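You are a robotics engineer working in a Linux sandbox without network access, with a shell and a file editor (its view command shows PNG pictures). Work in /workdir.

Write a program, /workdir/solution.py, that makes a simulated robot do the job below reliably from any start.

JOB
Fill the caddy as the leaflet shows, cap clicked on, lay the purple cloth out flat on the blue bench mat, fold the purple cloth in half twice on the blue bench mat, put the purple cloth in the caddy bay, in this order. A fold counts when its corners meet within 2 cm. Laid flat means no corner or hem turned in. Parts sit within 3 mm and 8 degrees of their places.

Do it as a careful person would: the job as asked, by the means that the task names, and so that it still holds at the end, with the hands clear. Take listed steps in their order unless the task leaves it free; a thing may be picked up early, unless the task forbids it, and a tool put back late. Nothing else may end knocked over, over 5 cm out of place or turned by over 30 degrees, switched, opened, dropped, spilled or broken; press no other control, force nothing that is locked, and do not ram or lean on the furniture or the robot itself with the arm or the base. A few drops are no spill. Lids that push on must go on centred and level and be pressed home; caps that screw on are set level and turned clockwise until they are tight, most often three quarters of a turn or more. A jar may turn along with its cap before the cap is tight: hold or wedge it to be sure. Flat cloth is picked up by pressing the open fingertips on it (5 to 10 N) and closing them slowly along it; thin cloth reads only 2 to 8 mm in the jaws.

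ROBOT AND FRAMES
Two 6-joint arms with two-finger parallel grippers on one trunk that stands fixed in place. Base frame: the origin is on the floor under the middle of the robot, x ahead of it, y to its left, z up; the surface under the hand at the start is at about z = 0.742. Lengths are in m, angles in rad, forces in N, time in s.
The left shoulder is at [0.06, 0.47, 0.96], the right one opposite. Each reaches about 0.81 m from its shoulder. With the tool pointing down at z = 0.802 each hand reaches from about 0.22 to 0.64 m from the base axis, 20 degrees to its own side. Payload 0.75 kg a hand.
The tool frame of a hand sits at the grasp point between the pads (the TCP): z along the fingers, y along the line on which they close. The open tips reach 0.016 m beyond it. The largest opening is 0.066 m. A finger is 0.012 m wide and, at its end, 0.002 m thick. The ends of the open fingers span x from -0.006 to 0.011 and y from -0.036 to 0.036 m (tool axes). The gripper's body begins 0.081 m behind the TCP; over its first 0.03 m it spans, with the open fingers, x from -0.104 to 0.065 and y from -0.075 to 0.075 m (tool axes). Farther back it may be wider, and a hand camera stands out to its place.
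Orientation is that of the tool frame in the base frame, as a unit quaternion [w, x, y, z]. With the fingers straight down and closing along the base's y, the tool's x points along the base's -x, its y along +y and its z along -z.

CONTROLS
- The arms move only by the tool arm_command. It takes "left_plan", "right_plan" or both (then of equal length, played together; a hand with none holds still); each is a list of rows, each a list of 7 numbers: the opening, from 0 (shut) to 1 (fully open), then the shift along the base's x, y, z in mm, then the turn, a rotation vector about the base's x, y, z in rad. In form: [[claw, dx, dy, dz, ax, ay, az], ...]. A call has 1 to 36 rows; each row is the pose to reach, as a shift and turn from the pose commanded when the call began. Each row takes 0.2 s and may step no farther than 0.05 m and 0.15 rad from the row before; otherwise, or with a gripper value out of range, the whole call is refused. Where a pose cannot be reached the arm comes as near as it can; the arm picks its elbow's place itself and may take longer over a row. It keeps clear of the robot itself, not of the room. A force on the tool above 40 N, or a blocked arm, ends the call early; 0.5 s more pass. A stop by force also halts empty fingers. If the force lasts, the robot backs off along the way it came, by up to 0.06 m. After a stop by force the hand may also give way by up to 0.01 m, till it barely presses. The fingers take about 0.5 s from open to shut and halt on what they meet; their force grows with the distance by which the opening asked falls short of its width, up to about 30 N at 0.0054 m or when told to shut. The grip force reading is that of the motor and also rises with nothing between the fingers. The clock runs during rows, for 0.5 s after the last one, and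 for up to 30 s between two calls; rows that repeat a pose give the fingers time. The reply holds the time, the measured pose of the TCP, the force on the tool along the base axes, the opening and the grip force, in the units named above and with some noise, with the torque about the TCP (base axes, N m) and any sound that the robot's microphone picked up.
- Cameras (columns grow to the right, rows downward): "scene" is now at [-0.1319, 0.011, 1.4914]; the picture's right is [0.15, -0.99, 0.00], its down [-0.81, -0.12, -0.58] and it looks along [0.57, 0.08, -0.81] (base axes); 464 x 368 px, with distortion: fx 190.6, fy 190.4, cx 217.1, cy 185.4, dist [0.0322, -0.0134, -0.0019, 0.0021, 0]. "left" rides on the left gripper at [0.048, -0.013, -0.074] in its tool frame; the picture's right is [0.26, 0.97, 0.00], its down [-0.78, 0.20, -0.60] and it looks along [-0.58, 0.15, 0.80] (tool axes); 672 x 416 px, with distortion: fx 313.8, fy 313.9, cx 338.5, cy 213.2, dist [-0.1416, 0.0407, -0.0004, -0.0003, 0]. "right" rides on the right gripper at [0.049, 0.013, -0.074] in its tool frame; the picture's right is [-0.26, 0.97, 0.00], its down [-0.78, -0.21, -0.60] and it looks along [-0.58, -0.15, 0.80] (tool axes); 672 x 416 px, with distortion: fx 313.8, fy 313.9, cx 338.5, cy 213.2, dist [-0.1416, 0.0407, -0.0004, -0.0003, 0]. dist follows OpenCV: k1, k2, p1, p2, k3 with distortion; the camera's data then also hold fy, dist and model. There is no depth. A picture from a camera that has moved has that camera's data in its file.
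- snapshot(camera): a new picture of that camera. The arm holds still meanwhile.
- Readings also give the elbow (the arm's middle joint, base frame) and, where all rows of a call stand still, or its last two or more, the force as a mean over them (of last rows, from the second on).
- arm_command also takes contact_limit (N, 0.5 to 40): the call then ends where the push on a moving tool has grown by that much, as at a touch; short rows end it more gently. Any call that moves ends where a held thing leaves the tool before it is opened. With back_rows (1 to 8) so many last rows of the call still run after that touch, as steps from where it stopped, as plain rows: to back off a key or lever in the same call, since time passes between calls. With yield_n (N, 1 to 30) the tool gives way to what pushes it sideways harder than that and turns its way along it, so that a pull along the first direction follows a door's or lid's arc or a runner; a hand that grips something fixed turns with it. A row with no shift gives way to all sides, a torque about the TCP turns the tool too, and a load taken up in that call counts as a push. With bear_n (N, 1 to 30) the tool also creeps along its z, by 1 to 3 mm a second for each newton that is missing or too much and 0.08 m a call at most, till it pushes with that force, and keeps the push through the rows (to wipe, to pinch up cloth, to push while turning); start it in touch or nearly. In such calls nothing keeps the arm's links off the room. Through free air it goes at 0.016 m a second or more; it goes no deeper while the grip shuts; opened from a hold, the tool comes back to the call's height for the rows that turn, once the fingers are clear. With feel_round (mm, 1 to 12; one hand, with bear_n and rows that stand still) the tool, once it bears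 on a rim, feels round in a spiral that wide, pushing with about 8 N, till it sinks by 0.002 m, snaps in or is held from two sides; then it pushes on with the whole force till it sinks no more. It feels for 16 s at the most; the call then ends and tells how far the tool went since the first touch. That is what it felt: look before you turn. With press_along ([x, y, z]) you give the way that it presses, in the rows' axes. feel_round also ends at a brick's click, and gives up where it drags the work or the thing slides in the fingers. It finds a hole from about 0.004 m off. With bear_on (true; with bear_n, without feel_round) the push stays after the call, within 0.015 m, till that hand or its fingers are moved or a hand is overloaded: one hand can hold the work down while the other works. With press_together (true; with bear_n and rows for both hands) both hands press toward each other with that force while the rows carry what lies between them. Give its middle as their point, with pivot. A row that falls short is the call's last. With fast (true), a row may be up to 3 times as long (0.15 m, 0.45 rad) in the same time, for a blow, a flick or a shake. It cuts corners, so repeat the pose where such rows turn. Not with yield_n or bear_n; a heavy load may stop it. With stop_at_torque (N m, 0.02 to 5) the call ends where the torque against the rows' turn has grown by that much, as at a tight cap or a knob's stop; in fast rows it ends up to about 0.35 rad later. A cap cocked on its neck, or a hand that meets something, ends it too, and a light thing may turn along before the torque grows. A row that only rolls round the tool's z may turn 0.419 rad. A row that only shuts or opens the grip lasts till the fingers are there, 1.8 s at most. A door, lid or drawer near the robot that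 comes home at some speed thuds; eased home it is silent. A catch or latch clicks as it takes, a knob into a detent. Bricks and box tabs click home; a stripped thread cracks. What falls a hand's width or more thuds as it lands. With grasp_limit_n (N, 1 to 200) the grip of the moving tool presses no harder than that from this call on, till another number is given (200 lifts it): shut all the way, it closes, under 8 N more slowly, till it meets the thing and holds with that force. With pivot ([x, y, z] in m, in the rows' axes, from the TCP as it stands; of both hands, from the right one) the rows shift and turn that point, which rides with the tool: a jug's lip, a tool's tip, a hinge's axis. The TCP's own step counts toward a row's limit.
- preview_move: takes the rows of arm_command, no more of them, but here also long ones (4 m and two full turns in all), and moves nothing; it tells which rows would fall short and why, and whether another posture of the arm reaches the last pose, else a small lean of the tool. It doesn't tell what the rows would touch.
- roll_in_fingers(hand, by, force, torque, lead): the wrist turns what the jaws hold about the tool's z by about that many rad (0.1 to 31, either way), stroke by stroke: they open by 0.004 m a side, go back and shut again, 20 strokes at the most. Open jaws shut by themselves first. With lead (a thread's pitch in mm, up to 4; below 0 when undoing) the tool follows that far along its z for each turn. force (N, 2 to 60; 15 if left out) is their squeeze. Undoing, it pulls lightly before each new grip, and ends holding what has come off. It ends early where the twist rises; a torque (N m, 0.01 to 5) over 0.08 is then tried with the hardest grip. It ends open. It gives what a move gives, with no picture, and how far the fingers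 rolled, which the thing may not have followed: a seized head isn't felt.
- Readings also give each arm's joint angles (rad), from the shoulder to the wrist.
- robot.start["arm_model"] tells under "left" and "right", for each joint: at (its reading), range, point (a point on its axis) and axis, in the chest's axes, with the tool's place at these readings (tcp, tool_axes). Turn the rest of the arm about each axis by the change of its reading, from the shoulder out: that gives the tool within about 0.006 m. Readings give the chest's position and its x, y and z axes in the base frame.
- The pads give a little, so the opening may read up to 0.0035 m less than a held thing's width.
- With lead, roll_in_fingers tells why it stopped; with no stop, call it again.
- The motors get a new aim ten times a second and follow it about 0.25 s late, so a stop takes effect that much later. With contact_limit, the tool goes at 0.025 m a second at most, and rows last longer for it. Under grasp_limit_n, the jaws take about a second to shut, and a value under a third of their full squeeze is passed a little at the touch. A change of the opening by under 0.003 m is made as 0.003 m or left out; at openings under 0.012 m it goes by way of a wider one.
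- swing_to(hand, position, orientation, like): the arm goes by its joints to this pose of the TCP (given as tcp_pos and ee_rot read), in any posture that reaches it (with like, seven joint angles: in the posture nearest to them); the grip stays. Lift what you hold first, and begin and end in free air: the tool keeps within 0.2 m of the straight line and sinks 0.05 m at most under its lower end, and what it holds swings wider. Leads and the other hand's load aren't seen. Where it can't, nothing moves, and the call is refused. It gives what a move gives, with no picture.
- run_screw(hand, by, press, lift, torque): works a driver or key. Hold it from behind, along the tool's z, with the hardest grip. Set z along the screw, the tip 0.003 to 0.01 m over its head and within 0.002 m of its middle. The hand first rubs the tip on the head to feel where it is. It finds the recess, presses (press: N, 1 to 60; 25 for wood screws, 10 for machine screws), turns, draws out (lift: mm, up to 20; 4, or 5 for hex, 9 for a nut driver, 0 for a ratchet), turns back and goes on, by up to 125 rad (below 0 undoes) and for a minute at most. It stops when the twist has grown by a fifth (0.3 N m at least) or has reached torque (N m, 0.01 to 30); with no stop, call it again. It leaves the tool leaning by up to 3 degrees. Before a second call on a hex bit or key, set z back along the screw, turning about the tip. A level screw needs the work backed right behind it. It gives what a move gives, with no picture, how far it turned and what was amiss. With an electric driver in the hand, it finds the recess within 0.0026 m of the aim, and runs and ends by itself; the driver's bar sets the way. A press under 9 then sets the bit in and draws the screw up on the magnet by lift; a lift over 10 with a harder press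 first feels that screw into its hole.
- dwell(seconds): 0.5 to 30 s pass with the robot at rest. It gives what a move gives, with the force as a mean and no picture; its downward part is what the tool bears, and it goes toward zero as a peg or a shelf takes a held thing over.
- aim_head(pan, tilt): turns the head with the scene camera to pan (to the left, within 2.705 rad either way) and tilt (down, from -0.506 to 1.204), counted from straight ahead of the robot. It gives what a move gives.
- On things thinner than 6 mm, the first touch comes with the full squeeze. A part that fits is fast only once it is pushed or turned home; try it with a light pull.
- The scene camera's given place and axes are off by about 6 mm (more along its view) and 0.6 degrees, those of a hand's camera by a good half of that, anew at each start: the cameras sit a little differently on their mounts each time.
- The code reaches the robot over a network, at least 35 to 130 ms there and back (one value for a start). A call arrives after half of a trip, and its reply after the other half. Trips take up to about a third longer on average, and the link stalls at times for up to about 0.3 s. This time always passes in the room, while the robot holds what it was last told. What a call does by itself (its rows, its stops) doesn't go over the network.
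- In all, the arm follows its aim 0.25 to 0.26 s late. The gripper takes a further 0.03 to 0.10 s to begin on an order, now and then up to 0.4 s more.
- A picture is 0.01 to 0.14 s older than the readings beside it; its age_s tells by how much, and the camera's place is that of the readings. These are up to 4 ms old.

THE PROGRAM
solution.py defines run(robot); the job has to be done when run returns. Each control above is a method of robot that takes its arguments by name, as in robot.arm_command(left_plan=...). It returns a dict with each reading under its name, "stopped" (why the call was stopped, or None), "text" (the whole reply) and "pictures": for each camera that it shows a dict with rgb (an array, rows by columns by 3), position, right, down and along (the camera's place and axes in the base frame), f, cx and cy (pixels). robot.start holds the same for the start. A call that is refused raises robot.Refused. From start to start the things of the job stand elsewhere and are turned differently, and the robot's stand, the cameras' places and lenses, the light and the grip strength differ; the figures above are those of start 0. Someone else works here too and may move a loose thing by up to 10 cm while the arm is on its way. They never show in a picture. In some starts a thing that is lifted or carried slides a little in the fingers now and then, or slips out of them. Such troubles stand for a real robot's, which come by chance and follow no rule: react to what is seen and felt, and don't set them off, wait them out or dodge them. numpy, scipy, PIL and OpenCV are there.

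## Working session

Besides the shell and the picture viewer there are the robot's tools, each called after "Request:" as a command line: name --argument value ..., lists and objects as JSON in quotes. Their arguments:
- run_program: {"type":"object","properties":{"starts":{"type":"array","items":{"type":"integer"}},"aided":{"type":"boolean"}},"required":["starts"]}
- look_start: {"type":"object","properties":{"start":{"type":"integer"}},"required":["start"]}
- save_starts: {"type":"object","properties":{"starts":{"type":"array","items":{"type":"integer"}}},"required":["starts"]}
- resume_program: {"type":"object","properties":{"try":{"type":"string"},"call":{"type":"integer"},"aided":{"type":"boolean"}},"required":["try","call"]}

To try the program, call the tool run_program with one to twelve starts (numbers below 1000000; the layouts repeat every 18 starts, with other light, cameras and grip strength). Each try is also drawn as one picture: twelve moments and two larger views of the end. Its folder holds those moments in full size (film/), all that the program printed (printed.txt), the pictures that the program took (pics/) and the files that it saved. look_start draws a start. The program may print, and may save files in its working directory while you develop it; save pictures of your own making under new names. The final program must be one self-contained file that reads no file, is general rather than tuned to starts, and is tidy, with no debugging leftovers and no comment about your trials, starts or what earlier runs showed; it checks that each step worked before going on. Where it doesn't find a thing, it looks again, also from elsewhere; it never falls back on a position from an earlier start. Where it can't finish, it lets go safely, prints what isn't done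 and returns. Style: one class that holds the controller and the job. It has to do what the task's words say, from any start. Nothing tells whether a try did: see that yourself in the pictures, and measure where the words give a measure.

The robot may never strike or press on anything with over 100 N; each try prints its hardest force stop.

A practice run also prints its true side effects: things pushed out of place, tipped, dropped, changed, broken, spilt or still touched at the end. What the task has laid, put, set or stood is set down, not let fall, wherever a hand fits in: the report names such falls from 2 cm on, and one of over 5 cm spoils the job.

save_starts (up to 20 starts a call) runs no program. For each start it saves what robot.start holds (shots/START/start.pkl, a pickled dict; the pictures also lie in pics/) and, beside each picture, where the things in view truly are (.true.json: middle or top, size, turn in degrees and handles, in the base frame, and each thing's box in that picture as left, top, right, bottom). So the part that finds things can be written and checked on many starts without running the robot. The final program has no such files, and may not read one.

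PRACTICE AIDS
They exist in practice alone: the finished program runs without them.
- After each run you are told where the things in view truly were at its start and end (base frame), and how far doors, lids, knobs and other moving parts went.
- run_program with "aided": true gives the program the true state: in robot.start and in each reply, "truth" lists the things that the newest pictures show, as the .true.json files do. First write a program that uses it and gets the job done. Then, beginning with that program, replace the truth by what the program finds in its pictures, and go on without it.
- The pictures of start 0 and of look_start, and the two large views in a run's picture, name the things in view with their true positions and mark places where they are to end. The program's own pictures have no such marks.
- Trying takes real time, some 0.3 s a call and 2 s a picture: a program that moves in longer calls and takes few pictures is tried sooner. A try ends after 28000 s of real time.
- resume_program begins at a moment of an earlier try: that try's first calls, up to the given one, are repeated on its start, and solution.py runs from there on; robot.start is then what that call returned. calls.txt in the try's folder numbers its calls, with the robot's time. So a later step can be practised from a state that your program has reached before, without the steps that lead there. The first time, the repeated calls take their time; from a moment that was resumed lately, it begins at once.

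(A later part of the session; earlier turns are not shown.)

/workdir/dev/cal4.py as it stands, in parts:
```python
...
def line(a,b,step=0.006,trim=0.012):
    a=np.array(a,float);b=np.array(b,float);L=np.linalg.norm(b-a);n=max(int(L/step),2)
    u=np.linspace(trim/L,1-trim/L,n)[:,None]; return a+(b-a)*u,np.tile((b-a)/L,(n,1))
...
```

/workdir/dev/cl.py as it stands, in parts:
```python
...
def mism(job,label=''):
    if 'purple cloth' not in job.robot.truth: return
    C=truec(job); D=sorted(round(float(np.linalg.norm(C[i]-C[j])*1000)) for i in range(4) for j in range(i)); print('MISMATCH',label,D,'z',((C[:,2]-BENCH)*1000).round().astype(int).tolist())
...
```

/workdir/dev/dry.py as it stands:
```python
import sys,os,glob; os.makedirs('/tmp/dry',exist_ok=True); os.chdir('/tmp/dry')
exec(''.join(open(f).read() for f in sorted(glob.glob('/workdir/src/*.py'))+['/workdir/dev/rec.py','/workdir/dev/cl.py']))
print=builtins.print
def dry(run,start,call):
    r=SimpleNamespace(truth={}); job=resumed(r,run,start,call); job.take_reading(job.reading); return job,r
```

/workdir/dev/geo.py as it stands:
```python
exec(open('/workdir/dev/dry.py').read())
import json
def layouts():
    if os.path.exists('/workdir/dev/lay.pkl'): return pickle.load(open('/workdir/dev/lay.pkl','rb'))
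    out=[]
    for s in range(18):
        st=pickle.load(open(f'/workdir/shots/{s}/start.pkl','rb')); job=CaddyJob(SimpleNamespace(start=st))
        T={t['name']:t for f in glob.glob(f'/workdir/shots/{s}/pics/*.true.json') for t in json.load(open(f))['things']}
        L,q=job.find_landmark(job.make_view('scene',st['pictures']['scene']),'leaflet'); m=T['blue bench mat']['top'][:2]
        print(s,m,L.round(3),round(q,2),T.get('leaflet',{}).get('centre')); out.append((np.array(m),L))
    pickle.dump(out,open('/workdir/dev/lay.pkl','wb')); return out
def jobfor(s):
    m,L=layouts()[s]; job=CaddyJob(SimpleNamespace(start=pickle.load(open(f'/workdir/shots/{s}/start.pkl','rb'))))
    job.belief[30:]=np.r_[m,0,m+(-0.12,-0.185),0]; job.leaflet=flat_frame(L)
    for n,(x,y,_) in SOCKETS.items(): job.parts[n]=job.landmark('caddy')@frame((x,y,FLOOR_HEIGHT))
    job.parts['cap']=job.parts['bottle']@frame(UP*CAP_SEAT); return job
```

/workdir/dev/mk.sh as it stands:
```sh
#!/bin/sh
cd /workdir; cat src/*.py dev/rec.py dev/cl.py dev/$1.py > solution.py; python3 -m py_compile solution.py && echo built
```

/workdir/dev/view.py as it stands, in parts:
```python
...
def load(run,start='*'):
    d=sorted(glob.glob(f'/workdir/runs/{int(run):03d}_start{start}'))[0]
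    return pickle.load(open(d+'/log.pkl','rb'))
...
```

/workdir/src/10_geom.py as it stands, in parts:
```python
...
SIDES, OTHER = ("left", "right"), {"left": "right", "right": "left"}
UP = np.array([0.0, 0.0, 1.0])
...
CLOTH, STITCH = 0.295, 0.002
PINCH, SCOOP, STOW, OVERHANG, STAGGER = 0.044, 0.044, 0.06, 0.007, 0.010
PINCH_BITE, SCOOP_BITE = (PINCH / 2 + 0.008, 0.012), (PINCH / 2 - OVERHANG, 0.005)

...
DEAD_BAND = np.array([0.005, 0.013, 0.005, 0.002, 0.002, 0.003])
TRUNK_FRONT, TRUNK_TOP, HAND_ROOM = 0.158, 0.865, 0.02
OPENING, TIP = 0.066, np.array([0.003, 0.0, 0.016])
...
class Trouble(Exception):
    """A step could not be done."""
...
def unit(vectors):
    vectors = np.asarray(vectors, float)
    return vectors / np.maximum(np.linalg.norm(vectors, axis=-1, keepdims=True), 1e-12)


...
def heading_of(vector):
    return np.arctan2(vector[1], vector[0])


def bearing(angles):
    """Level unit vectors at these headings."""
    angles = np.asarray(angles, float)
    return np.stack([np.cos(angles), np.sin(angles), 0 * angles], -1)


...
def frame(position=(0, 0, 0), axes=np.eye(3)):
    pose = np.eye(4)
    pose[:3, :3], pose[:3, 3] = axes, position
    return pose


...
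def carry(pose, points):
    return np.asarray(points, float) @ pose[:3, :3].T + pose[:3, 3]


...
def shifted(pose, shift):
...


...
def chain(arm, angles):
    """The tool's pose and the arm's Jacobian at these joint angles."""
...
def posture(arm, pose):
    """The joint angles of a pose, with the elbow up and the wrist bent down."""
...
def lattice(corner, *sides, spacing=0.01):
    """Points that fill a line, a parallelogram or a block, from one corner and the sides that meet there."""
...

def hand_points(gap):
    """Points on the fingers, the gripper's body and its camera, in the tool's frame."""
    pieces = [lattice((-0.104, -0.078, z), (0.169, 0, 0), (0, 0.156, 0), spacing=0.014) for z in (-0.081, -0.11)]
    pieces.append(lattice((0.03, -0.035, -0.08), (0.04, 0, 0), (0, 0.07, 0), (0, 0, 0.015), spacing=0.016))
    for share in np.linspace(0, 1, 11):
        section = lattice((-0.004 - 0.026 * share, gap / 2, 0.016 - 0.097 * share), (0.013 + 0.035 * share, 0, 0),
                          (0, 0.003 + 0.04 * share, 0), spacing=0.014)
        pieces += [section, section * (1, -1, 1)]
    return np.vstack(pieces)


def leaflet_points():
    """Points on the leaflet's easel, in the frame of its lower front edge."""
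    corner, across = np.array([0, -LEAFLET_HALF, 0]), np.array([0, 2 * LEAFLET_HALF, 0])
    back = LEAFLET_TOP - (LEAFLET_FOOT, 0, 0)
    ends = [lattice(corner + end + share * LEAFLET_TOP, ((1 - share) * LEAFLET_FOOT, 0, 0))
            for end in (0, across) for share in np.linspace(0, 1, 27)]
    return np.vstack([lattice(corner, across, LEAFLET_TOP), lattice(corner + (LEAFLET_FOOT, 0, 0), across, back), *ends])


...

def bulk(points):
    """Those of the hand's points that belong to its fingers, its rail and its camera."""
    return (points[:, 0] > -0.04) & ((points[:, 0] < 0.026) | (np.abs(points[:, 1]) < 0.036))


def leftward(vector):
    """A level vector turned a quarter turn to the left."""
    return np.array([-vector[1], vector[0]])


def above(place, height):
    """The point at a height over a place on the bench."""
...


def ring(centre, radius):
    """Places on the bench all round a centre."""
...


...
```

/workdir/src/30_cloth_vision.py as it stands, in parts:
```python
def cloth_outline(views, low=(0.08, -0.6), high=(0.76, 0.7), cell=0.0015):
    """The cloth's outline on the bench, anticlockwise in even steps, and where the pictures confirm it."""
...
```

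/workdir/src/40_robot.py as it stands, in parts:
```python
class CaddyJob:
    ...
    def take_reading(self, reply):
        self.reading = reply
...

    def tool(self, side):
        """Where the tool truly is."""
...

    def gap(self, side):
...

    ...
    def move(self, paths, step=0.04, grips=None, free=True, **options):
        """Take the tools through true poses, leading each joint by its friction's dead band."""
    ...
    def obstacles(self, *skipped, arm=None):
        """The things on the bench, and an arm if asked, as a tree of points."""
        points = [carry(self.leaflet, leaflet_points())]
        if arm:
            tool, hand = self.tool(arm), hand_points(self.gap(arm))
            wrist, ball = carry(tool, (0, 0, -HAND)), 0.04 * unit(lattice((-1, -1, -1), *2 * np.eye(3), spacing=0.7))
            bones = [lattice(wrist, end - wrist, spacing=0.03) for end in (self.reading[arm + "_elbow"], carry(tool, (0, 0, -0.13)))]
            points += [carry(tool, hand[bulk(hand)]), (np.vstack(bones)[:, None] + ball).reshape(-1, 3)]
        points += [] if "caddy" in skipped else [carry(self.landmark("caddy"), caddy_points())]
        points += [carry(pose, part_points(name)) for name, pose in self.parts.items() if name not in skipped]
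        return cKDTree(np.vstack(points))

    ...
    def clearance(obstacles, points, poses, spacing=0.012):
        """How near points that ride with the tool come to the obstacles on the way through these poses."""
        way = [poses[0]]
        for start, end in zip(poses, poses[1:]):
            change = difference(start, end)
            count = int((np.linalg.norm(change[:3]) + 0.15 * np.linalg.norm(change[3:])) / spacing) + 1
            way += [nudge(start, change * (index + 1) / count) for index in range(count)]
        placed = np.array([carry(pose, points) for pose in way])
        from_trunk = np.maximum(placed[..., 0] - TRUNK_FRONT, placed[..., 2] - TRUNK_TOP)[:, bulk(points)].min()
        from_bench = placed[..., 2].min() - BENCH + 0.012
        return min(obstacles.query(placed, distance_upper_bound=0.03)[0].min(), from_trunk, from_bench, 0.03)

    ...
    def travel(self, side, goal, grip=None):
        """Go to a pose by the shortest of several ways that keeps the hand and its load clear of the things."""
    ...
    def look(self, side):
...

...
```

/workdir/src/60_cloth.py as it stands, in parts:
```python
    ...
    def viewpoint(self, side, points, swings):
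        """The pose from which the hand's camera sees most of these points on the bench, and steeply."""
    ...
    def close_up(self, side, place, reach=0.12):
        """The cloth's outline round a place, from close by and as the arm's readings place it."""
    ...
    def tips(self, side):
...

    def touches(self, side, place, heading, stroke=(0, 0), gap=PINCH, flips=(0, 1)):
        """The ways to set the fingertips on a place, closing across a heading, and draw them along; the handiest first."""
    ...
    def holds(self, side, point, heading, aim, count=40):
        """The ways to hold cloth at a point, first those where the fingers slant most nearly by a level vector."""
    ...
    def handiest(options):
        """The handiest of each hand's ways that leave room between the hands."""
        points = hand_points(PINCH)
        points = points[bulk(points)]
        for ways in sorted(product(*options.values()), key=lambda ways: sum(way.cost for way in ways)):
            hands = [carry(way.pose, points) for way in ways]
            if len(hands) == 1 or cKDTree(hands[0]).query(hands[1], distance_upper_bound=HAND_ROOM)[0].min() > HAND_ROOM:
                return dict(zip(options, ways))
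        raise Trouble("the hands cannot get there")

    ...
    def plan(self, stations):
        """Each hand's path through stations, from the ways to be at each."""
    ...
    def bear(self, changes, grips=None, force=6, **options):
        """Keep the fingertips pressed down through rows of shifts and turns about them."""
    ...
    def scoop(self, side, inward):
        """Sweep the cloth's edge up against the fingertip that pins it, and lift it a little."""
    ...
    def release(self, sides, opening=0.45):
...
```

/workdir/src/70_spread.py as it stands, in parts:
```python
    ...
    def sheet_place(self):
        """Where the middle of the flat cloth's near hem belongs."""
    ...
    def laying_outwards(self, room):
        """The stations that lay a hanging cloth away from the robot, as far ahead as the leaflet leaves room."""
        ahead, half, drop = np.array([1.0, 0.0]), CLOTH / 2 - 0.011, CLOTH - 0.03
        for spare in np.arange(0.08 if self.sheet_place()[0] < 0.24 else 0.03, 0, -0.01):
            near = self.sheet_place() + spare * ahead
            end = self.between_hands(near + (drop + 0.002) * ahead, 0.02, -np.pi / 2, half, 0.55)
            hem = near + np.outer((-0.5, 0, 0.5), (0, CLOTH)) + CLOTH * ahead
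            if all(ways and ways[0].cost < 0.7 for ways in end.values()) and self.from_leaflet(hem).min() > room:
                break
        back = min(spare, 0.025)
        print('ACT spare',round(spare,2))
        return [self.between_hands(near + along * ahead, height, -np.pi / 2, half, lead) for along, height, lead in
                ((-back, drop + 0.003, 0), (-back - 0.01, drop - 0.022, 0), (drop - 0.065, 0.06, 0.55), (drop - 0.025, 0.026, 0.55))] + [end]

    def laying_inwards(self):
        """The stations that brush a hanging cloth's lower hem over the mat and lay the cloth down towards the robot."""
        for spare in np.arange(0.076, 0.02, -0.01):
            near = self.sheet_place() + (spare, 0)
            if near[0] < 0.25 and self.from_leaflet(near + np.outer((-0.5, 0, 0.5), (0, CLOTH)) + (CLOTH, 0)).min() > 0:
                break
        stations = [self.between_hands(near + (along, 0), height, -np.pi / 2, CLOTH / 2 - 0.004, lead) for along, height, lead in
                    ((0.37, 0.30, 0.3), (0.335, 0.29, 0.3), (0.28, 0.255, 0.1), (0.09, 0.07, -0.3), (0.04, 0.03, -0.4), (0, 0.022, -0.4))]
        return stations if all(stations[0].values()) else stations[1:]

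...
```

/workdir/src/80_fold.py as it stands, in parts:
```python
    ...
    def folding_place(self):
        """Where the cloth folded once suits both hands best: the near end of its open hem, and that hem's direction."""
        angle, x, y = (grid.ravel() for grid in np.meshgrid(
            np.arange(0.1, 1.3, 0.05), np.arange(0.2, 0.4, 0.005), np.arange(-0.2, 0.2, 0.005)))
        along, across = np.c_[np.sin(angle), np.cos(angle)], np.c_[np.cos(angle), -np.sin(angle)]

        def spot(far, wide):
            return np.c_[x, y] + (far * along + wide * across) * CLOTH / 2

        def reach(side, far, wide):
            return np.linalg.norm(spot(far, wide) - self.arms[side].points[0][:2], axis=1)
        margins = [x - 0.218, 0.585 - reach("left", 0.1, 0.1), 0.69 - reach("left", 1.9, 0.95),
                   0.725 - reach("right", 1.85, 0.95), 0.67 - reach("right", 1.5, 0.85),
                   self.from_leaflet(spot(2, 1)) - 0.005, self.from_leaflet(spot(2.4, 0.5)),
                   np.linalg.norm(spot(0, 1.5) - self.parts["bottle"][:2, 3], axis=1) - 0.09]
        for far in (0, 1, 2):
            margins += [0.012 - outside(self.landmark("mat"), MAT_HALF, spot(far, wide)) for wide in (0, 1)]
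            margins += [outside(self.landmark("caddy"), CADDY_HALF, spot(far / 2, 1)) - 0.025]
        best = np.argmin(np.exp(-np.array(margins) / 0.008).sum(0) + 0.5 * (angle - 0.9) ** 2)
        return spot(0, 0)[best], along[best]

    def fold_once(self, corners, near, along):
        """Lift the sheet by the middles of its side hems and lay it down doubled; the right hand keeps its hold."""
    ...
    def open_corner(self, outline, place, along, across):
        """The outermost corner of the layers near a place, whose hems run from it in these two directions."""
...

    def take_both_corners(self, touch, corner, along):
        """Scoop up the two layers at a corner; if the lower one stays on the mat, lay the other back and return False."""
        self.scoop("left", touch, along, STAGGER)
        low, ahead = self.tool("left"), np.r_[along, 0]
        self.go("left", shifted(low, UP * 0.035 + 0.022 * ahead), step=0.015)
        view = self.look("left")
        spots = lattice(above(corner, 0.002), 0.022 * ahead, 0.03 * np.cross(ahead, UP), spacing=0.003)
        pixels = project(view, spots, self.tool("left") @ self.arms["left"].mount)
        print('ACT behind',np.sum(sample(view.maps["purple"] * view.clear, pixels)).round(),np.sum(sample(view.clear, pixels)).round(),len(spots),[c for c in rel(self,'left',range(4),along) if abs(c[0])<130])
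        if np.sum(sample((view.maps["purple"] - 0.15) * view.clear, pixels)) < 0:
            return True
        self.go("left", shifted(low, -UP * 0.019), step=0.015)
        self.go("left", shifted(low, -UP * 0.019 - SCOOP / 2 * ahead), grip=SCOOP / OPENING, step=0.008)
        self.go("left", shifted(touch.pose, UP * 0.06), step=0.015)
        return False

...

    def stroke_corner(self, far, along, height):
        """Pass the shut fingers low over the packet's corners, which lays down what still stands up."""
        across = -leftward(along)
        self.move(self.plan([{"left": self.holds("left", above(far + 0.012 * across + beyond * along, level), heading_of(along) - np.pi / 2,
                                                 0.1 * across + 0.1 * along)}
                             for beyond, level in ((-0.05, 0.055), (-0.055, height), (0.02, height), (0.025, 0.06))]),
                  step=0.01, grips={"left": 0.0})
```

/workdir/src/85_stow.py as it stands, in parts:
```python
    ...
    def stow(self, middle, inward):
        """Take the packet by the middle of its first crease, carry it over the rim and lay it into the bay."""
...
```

View /workdir/pics/a.png

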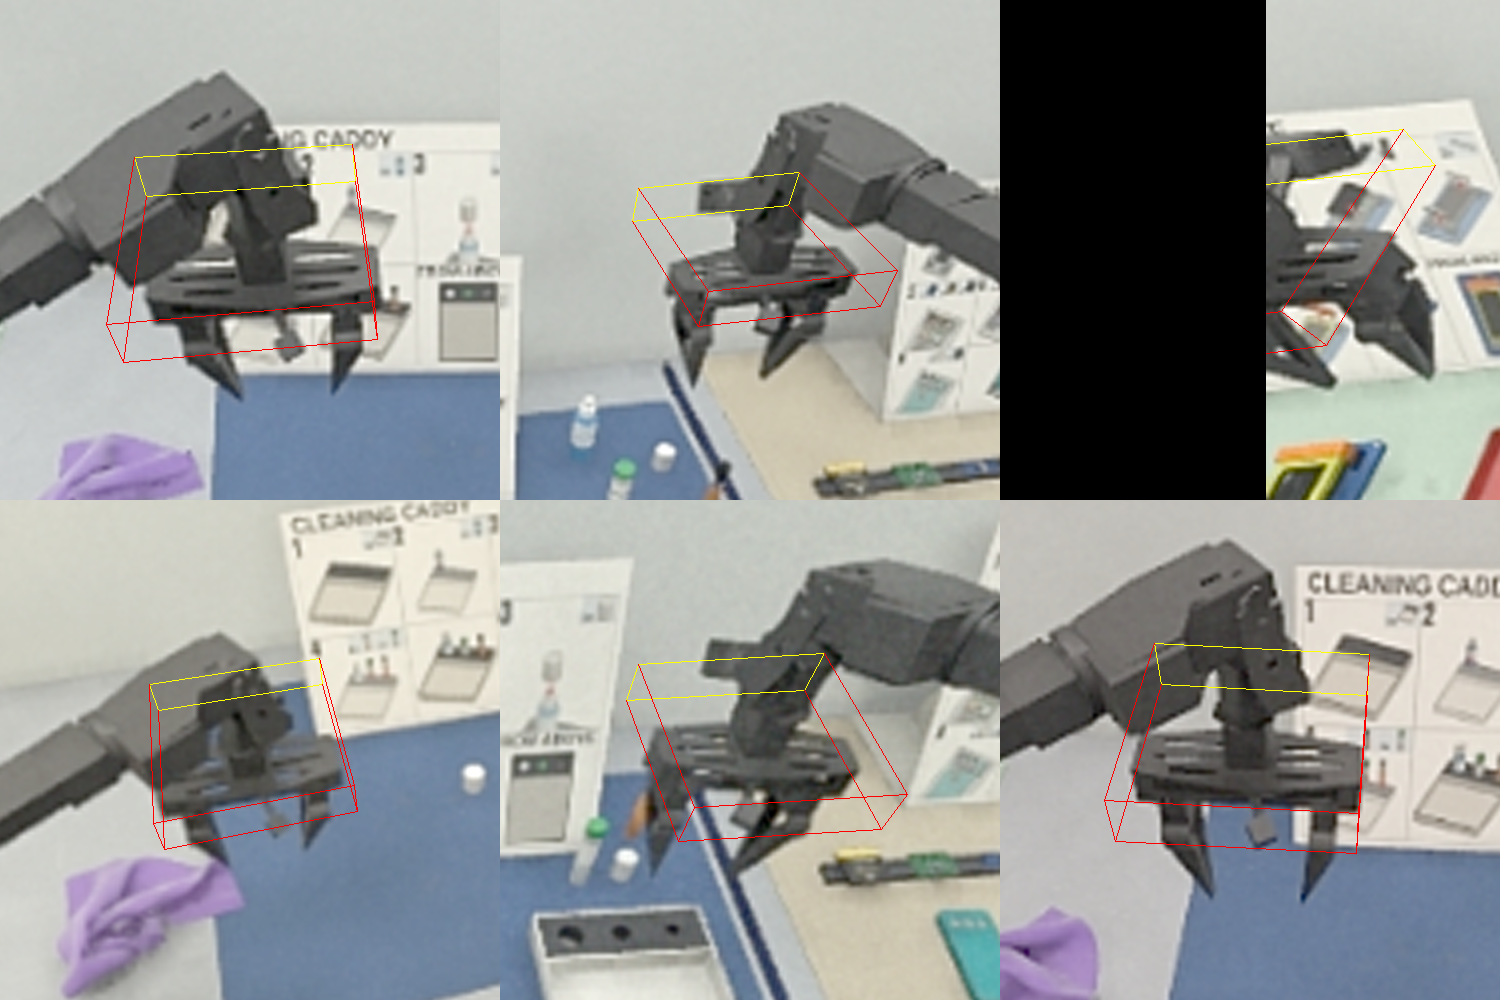

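```bash
cd /workdir/dev; python3 - <<'E'
import cv2,glob
f=sorted(glob.glob('../runs/078_start55/film/*')); im=cv2.imread(f[2]); im2=cv2.imread(f[5])
g=lambda a: cv2.resize(((a/255.)**0.5*255).astype('uint8'),None,fx=4,fy=4,interpolation=cv2.INTER_CUBIC)
cv2.imwrite('../pics/b.png',cv2.hconcat([g(im[100:225,220:345]),g(im[110:235,310:435]),g(im2[110:235,265:390])]))
E
python3 hm.py '[((-0.104,-0.022,-0.13),(-0.06,0.022,-0.085)),((-0.028,-0.075,-0.105),(0.028,0.075,-0.075)),((0.04,-0.022,-0.09),(0.065,0.022,-0.07))]' 75:1:0:scene:left 75:1:0:scene:right 75:17:0:scene:right; python3 -c "
import cv2
a=cv2.imread('../pics/a.png'); b=cv2.imread('../pics/b.png'); cv2.imwrite('../pics/a.png',cv2.vconcat([a,b]))"
```

```text
(no output)
```

View /workdir/pics/a.png

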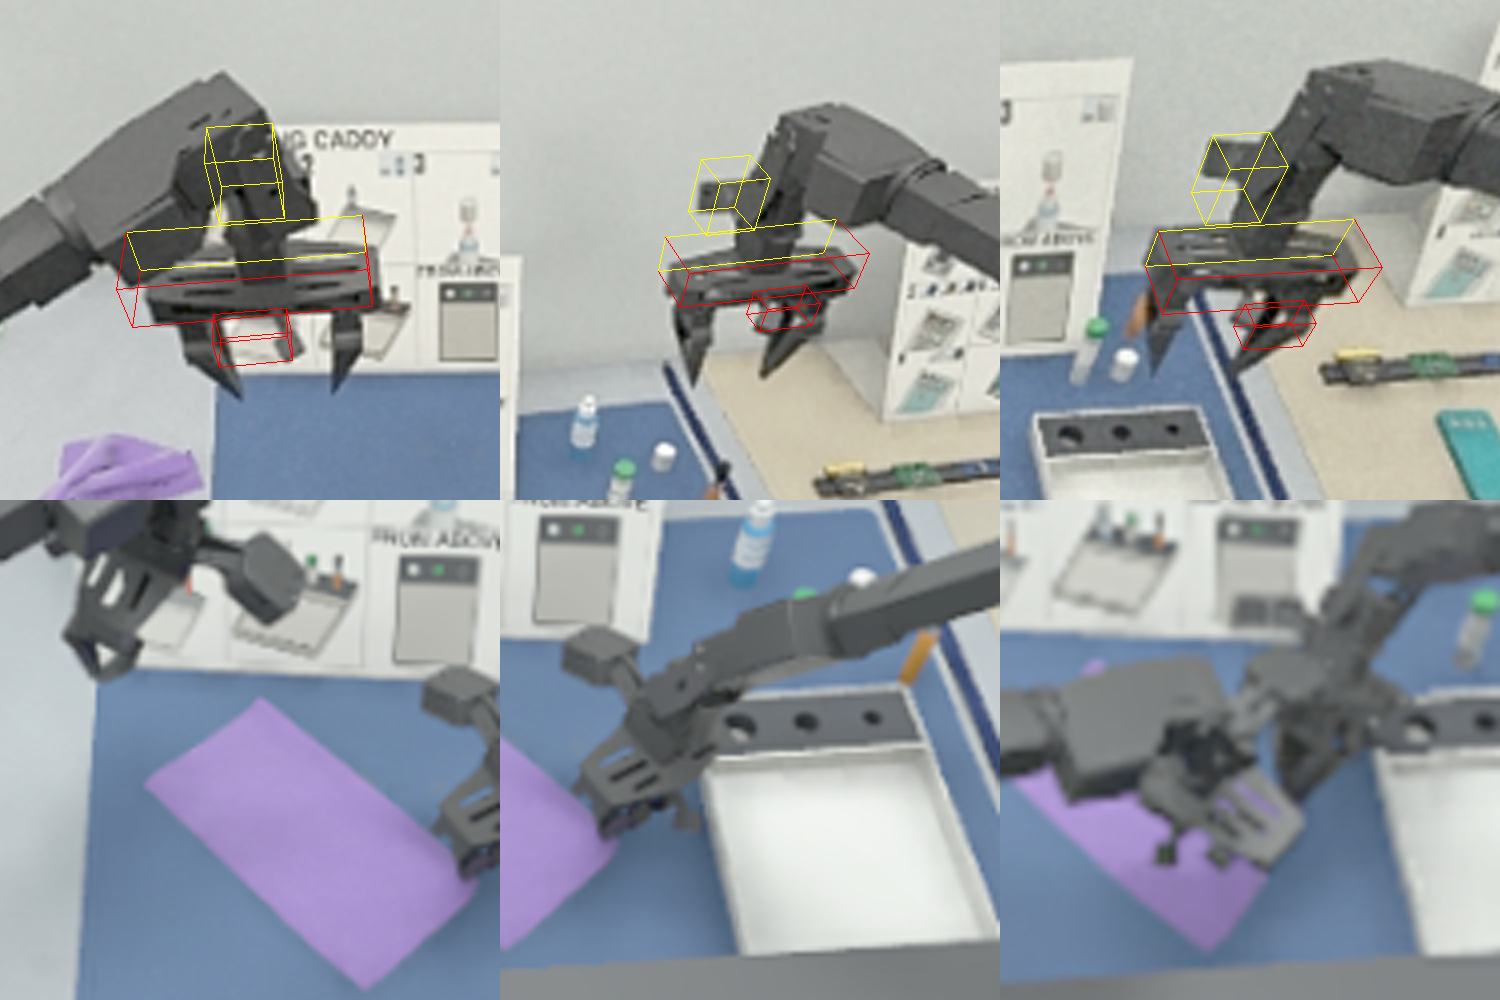

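```bash
cd /workdir; python3 - <<'E'
p='src/10_geom.py'; s=open(p).read()
a=s.index('def hand_points('); b=s.index('def leaflet_points')
s=s[:a]+'''def hand_points(gap):
    """Points on the fingers, their rail, the wrist and the two camera mounts, in the tool's frame."""
    blocks = [((-0.028, 0.028), max(0.063, gap / 2 + 0.044), (-0.105, -0.075)), ((-0.104, -0.04), 0.023, (-0.13, -0.083)),
              ((0.04, 0.065), 0.025, (-0.09, -0.066)), ((-0.025, 0.025), 0.025, (-0.2, -0.12))]
    pieces = [lattice((x[0], -y, z[0]), (x[1] - x[0], 0, 0), (0, 2 * y, 0), (0, 0, z[1] - z[0]), spacing=0.019) for x, y, z in blocks]
    for share in np.linspace(0, 1, 11):
        section = lattice((-0.004 - 0.026 * share, gap / 2, 0.016 - 0.097 * share), (0.013 + 0.035 * share, 0, 0),
                          (0, 0.003 + 0.04 * share, 0), spacing=0.016)
        pieces += [section, section * (1, -1, 1)]
    return np.vstack(pieces)


'''+s[b:]
a=s.index('def bulk('); b=s.index('def leftward')
s=s[:a]+s[b:]
open(p,'w').write(s)
p='src/40_robot.py'; s=open(p).read()
s=s.replace('hand[bulk(hand)]','hand').replace('[:, bulk(points)].min()','.min()')
open(p,'w').write(s)
p='src/60_cloth.py'; s=open(p).read()
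s=s.replace('        points = points[bulk(points)]\n','')
open(p,'w').write(s)
E
grep -n bulk src/*.py; sh dev/mk.sh e48; cd dev; python3 - <<'E'
exec(open('/workdir/dev/dry.py').read())
sys.path.insert(0,'/workdir/dev')
from view import load
builtins.print(len(hand_points(0.03)))
for run,st,ks in ((76,55,(3,4,5,7)),(78,55,(2,3,4,7)),(72,55,(8,9,11,13,31)),(70,55,(8,9,11,23)),(75,17,(86,87,88))):
  log=load(run,st); job,r=dry(run,st,ks[0])
  for k in ks:
    x=log[k][2]
    if 'left_tcp_pos' not in x: continue
    job.take_reading(x); H=[carry(job.tool(h),hand_points(job.gap(h))) for h in SIDES]; R=[carry(chain(job.arms[h],job.arms[h].angles)[0],hand_points(job.gap(h))) for h in SIDES]
    tr=lambda P: round(1000*np.maximum(P[:,0]-TRUNK_FRONT,P[:,2]-TRUNK_TOP).min())
    builtins.print(run,k,'trunk',tr(H[0]),tr(R[0]),'hands',round(1000*cKDTree(H[0]).query(H[1])[0].min()),round(1000*cKDTree(R[0]).query(R[1])[0].min()),[job.tool(h)[:3,2].round(2) for h in SIDES],x['left_contact_force'])
E
```

```text
built
540
76 3 trunk 9 14 hands 15 13 [array([ 0.17, -0.12, -0.98]), array([-0.14,  0.5 , -0.86])] [0.4, 0.3, 3.6]
76 4 trunk 10 15 hands 14 14 [array([ 0.17, -0.12, -0.98]), array([-0.14,  0.5 , -0.86])] [0.9, 0.3, 2.0]
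76 5 trunk 11 16 hands 14 15 [array([ 0.17, -0.12, -0.98]), array([-0.14,  0.5 , -0.86])] [1.2, -1.0, 3.1]
76 7 trunk 11 16 hands 14 15 [array([ 0.17, -0.12, -0.98]), array([-0.14,  0.5 , -0.86])] [0.8, 0.5, 4.3]
78 2 trunk 25 31 hands 20 18 [array([ 0.08, -0.05, -1.  ]), array([-0.14,  0.49, -0.86])] [-0.3, -0.6, 1.1]
78 3 trunk 23 28 hands 9 5 [array([ 0.12, -0.06, -0.99]), array([-0.14,  0.48, -0.86])] [-0.6, 2.5, 8.7]
78 4 trunk 24 29 hands 9 5 [array([ 0.13, -0.1 , -0.99]), array([-0.15,  0.47, -0.87])] [-1.0, 5.1, 19.2]
78 7 trunk 22 27 hands 9 5 [array([ 0.13, -0.05, -0.99]), array([-0.15,  0.47, -0.87])] [0.7, 0.5, 10.6]
72 8 trunk 13 17 hands 9 10 [array([ 0.11, -0.05, -0.99]), array([-0.14,  0.5 , -0.86])] [-0.4, 4.8, 4.1]
72 9 trunk 13 17 hands 9 10 [array([ 0.11, -0.06, -0.99]), array([-0.14,  0.49, -0.86])] [-1.8, 5.2, 6.1]
72 11 trunk 12 16 hands 9 10 [array([ 0.12, -0.05, -0.99]), array([-0.14,  0.49, -0.86])] [-2.9, 8.2, 6.3]
72 13 trunk 12 17 hands 16 16 [array([ 0.11, -0.05, -0.99]), array([-0.14,  0.49, -0.86])] [-0.6, -6.2, 5.7]
72 31 trunk 37 41 hands 19 15 [array([ 0.12, -0.06, -0.99]), array([-0.14,  0.49, -0.86])] [-2.7, -3.7, 7.1]
70 8 trunk 18 22 hands 14 11 [array([ 0.11, -0.04, -0.99]), array([-0.14,  0.5 , -0.86])] [-2.3, 6.2, 3.4]
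70 9 trunk 18 22 hands 16 13 [array([ 0.11, -0.05, -0.99]), array([-0.14,  0.49, -0.86])] [-1.0, 3.0, 5.8]
70 11 trunk 22 26 hands 18 14 [array([ 0.11, -0.05, -0.99]), array([-0.14,  0.49, -0.86])] [-1.1, 1.5, 4.3]
70 23 trunk 40 44 hands 17 15 [array([ 0.11, -0.08, -0.99]), array([-0.15,  0.49, -0.86])] [-2.4, -6.0, 9.0]
75 86 trunk 112 114 hands 123 123 [array([-0.32, -0.2 , -0.92]), array([-0.32,  0.2 , -0.92])] [0.6, -1.4, 0.7]
75 87 trunk 60 63 hands 123 124 [array([-0.36, -0.21, -0.91]), array([-0.35,  0.2 , -0.91])] [2.1, -3.9, -1.1]
75 88 trunk 58 61 hands 124 125 [array([-0.36, -0.21, -0.91]), array([-0.35,  0.21, -0.91])] [1.5, -2.1, -1.8]
```

```bash
cd /workdir; python3 - <<'E'
p='src/10_geom.py'; s=open(p).read()
s=s.replace('TRUNK_FRONT, TRUNK_TOP, HAND_ROOM = 0.158, 0.865, 0.02','TRUNK_FRONT, TRUNK_TOP, HAND_ROOM = 0.158, 0.865, 0.026')
s=s.replace('PINCH, SCOOP, STOW, OVERHANG, STAGGER = 0.044, 0.044, 0.06, 0.007, 0.010','PINCH, PEEL, STOW, OVERHANG = 0.044, 0.034, 0.06, 0.007')
s=s.replace('(PINCH / 2 - OVERHANG, 0.005)','(PINCH / 2 - OVERHANG, 0.007)')
open(p,'w').write(s)
p='src/40_robot.py'; s=open(p).read()
s=s.replace('placed[..., 2] - TRUNK_TOP).min()','placed[..., 2] - TRUNK_TOP).min() - 0.012')
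open(p,'w').write(s)
p='src/70_spread.py'; s=open(p).read()
s=s.replace('CLOTH / 2 - 0.004, lead)','CLOTH / 2 - 0.006, lead)')
open(p,'w').write(s)
p='src/80_fold.py'; s=open(p).read()
a=s.index('    def take_both_corners('); b=s.index('    def stroke_corner')
s=s[:a]+'''    def take_corners(self, near, along):
        """Pin both layers at their near corner, curl their edge up round the fingertip with the right hand, and grip it."""
        across, heading, crease = -leftward(along), heading_of(along), self.tips("right")
        bite = INSET * across + (0.021 - PEEL / 2) * along
        ways = self.handiest({"left": self.touches("left", near + bite, heading - np.pi / 2, PEEL / 2 * along, PEEL),
                              "right": self.holds("right", crease, heading - 0.3, -0.6 * across, 80)})
        self.bring({"right": [ways["right"].pose]})
        self.hover("left", ways["left"], PEEL)
        ways["left"].place = self.open_corner(self.close_up("left", near), near, along, across) + bite
        self.pin("left", ways["left"], along)
        self.bear({"left": np.zeros((2, 6))}, force=7, bear_on=True)
        pin = self.tips("left") + np.r_[along, 0] * PEEL / 2
        length, stays = np.linalg.norm((self.tips("right") - pin)[:2]) + 0.002, [SimpleNamespace(pose=self.tool("left"), cost=0)]
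        peeling = [self.holds("right", pin + length * (np.cos(rise) * bearing(heading - np.pi / 2 + swing) + np.sin(rise) * UP),
                              heading - 0.3 - 0.4 * swing, -0.55 * across - 0.3 * swing * along, 120)
                   for rise, swing in ((0.45, 0.15), (0.7, 0.6), (0.7, 1.1))]
        self.bring({"right": self.plan([{"left": stays, "right": holds} for holds in peeling])["right"]})
        self.scoop("left", along)

    def fold_again(self, near, along):
        """Carry the near end of the doubled cloth over to its far end: its crease in the right hand, its corners in the left."""
        across, crease, views = -leftward(along), self.tips("right")[:2], []
        for corner in (near + CLOTH * along, near):
            self.travel("left", self.viewpoint("left", ring(corner, 0.06), np.arange(-1.2, 1.3, 0.4)), grip=1.0)
            views.append(self.look("left"))
        outline = cloth_outline(views)
        if outline is None:
            raise Trouble("the folded cloth is not to be seen")
        near, far = self.open_corner(outline, near, along, across), self.open_corner(outline, near + CLOTH * along, -along, across)
        length, along = np.linalg.norm(far - near), unit(far - near)
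        across, heading = -leftward(along), heading_of(along)
        mism(self,f'half {length:.3f} {(crease[:2]-near)@across:.3f}')
        self.take_corners(near, along)
        start = self.tips("left")[:2]

        def over(*steps):
            ends = far + INSET * across - 0.017 * along, crease + along * ((far - crease) @ along - 0.025)
            return self.plan([{
                "left": self.holds("left", above(start + share * (ends[0] - start), height), heading - np.pi / 2,
                                   0.3 * across - 0.64 * max(2 * share - 1, -0.2) * along),
                "right": self.holds("right", above(crease + share * (ends[1] - crease), height + 0.006),
                                    heading - np.pi * min(share + 0.04, 1), -0.45 * across, 80)} for share, height in steps])
        self.bring(over((0.3, 0.085), (0.5, 0.10)))
        try:
            far = self.open_corner(self.close_up("left", far), far, -along, across)
        except Trouble:
            print('ACT far corner unseen')
        self.bring(over((0.7, 0.08), (0.9, 0.04), (1, 0.018)))
        self.cloth = far + CLOTH / 4 * (across - along)
        self.release(SIDES, 0.3)
        self.move({side: [shifted(self.tool(side), UP * 0.02 - 0.04 * self.tool(side)[:3, 2])] for side in SIDES}, step=0.015)
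        return far, along

'''+s[b:]
s=s.replace('margins = [x - 0.218, 0.585 - reach("left", 0.1, 0.1),','margins = [x - 0.245, 0.61 - reach("left", 0.1, 0.1),')
open(p,'w').write(s)
p='src/10_geom.py'; s=open(p).read()
s=s.replace('PINCH, PEEL, STOW, OVERHANG = 0.044, 0.034, 0.06, 0.007','PINCH, PEEL, STOW, OVERHANG, INSET = 0.044, 0.034, 0.06, 0.007, 0.02')
open(p,'w').write(s)
E
cat > dev/dryrun.py <<'E'
# kinematic dry run of the cloth plans on all layouts
exec(open('/workdir/dev/geo.py').read())
import traceback
for s in [int(a) for a in sys.argv[1:]] or range(18):
    job=jobfor(s); msg=[]; job.belief[:30]=0
    def bring(paths,step=0): 
        for side,p in paths.items(): job.arms[side].angles=posture(job.arms[side],p[-1])
    def hover(side,touch,gap=0): job.arms[side].flip=touch.flip; job.arms[side].angles=posture(job.arms[side],touch.pose); msg.append(f'{side[0]}{touch.lean:.1f}')
    job.bring=bring; job.hover=hover; job.robot.truth={}; nop=lambda *a,**k:None
    for n in 'park scoop pinch release go lift travel look move pin bear'.split(): setattr(job,n,nop)
    job.edge_near=lambda side,p:p; uv=nop; print=lambda *a:msg.append(' '.join(map(str,a)))
    try:
        p=job.sheet_place(); job.plan(job.laying_outwards(0.01)); job.plan(job.laying_inwards()); msg.append('lay')
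        near,along=job.folding_place(); across=-leftward(along); S=p+(0.03,0)+np.array([(1,.5),(0,.5),(0,-.5),(1,-.5)])*CLOTH; msg.append(f'{near.round(3)} {heading_of(along):.2f}')
        job.fold_once(S,near,along); msg.append('fold1')
        job.viewpoint=nop; cloth_outline=lambda v:1; job.open_corner=lambda o,p,a,b:p; job.close_up=nop
        job.fold_again(near,along); msg.append('fold2')
        job.stow(near+0.75*CLOTH*along+CLOTH/2*across,-across); msg.append('stow')
    except Trouble as t: msg.append('T:'+str(t)[:12]+str([(f.name,f.line[:30]) for f in traceback.extract_tb(t.__traceback__)[1:-1] if f.name not in('plan','<listcomp>')]))
    builtins.print(s,*msg,flush=True)
E
sh dev/mk.sh e48; cd dev; (python3 dryrun.py 0 1 2 3 4 5 6 7 8 > /tmp/d1 &  python3 dryrun.py 9 10 11 12 13 14 15 16 17 > /tmp/d2; wait); cat /tmp/d1 /tmp/d2 | sed 's/ACT spare//'
```

```text
built
0  0.03 lay [ 0.265 -0.02 ] 0.62 l0.1 r0.1 fold1 l0.2 fold2 r0.5 stow
1  0.08 lay [0.25 0.  ] 0.57 l0.1 r0.1 fold1 l0.2 fold2 r0.5 stow
2  0.07 lay [0.25 0.  ] 0.57 l0.1 r0.1 fold1 l0.2 fold2 r0.5 stow
3  0.08 lay [ 0.26  -0.075] 0.77 l0.1 r0.1 fold1 l0.2 fold2 r0.3 stow
4  0.08 lay [ 0.255 -0.1  ] 1.22 l0.1 r0.1 fold1 l0.3 fold2 r0.4 stow
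5  0.03 lay [ 0.255 -0.09 ] 0.72 l0.1 r0.1 fold1 l0.2 fold2 r0.2 stow
6  0.07 lay [ 0.245 -0.095] 0.72 l0.1 r0.1 fold1 l0.2 fold2 r0.2 stow
7  0.08 lay [ 0.25  -0.005] 0.57 l0.1 r0.1 fold1 l0.2 fold2 r0.4 stow
8  0.08 lay [ 0.255 -0.06 ] 0.72 l0.1 r0.1 fold1 l0.2 fold2 r0.3 stow
9  0.08 lay [0.255 0.005] 0.52 l0.1 r0.1 fold1 l0.2 fold2 r0.5 stow
10  0.03 lay [ 0.27  -0.065] 0.77 l0.1 r0.1 fold1 l0.2 fold2 r0.4 stow
11  0.03 lay [ 0.265 -0.02 ] 0.62 l0.1 r0.1 fold1 l0.2 fold2 r0.5 stow
12  0.08 lay [0.25 0.05] 0.37 l0.1 r0.1 fold1 l0.2 fold2 r0.5 stow
13  0.07 lay [ 0.245 -0.105] 0.77 l0.1 r0.1 fold1 l0.2 fold2 r0.2 stow
14  0.01 lay [ 0.25 -0.11] 1.42 l0.1 r0.1 fold1 T:the hands ca[('fold_again', ''), ('take_corners', '')]
15  0.05 lay [ 0.255 -0.1  ] 1.22 l0.1 r0.1 fold1 l0.3 fold2 r0.4 stow
16  0.02 lay [ 0.265 -0.02 ] 0.62 l0.1 r0.1 fold1 l0.2 fold2 r0.5 stow
17  0.08 lay [ 0.26  -0.075] 0.77 l0.1 r0.1 fold1 l0.2 fold2 r0.3 stow
```

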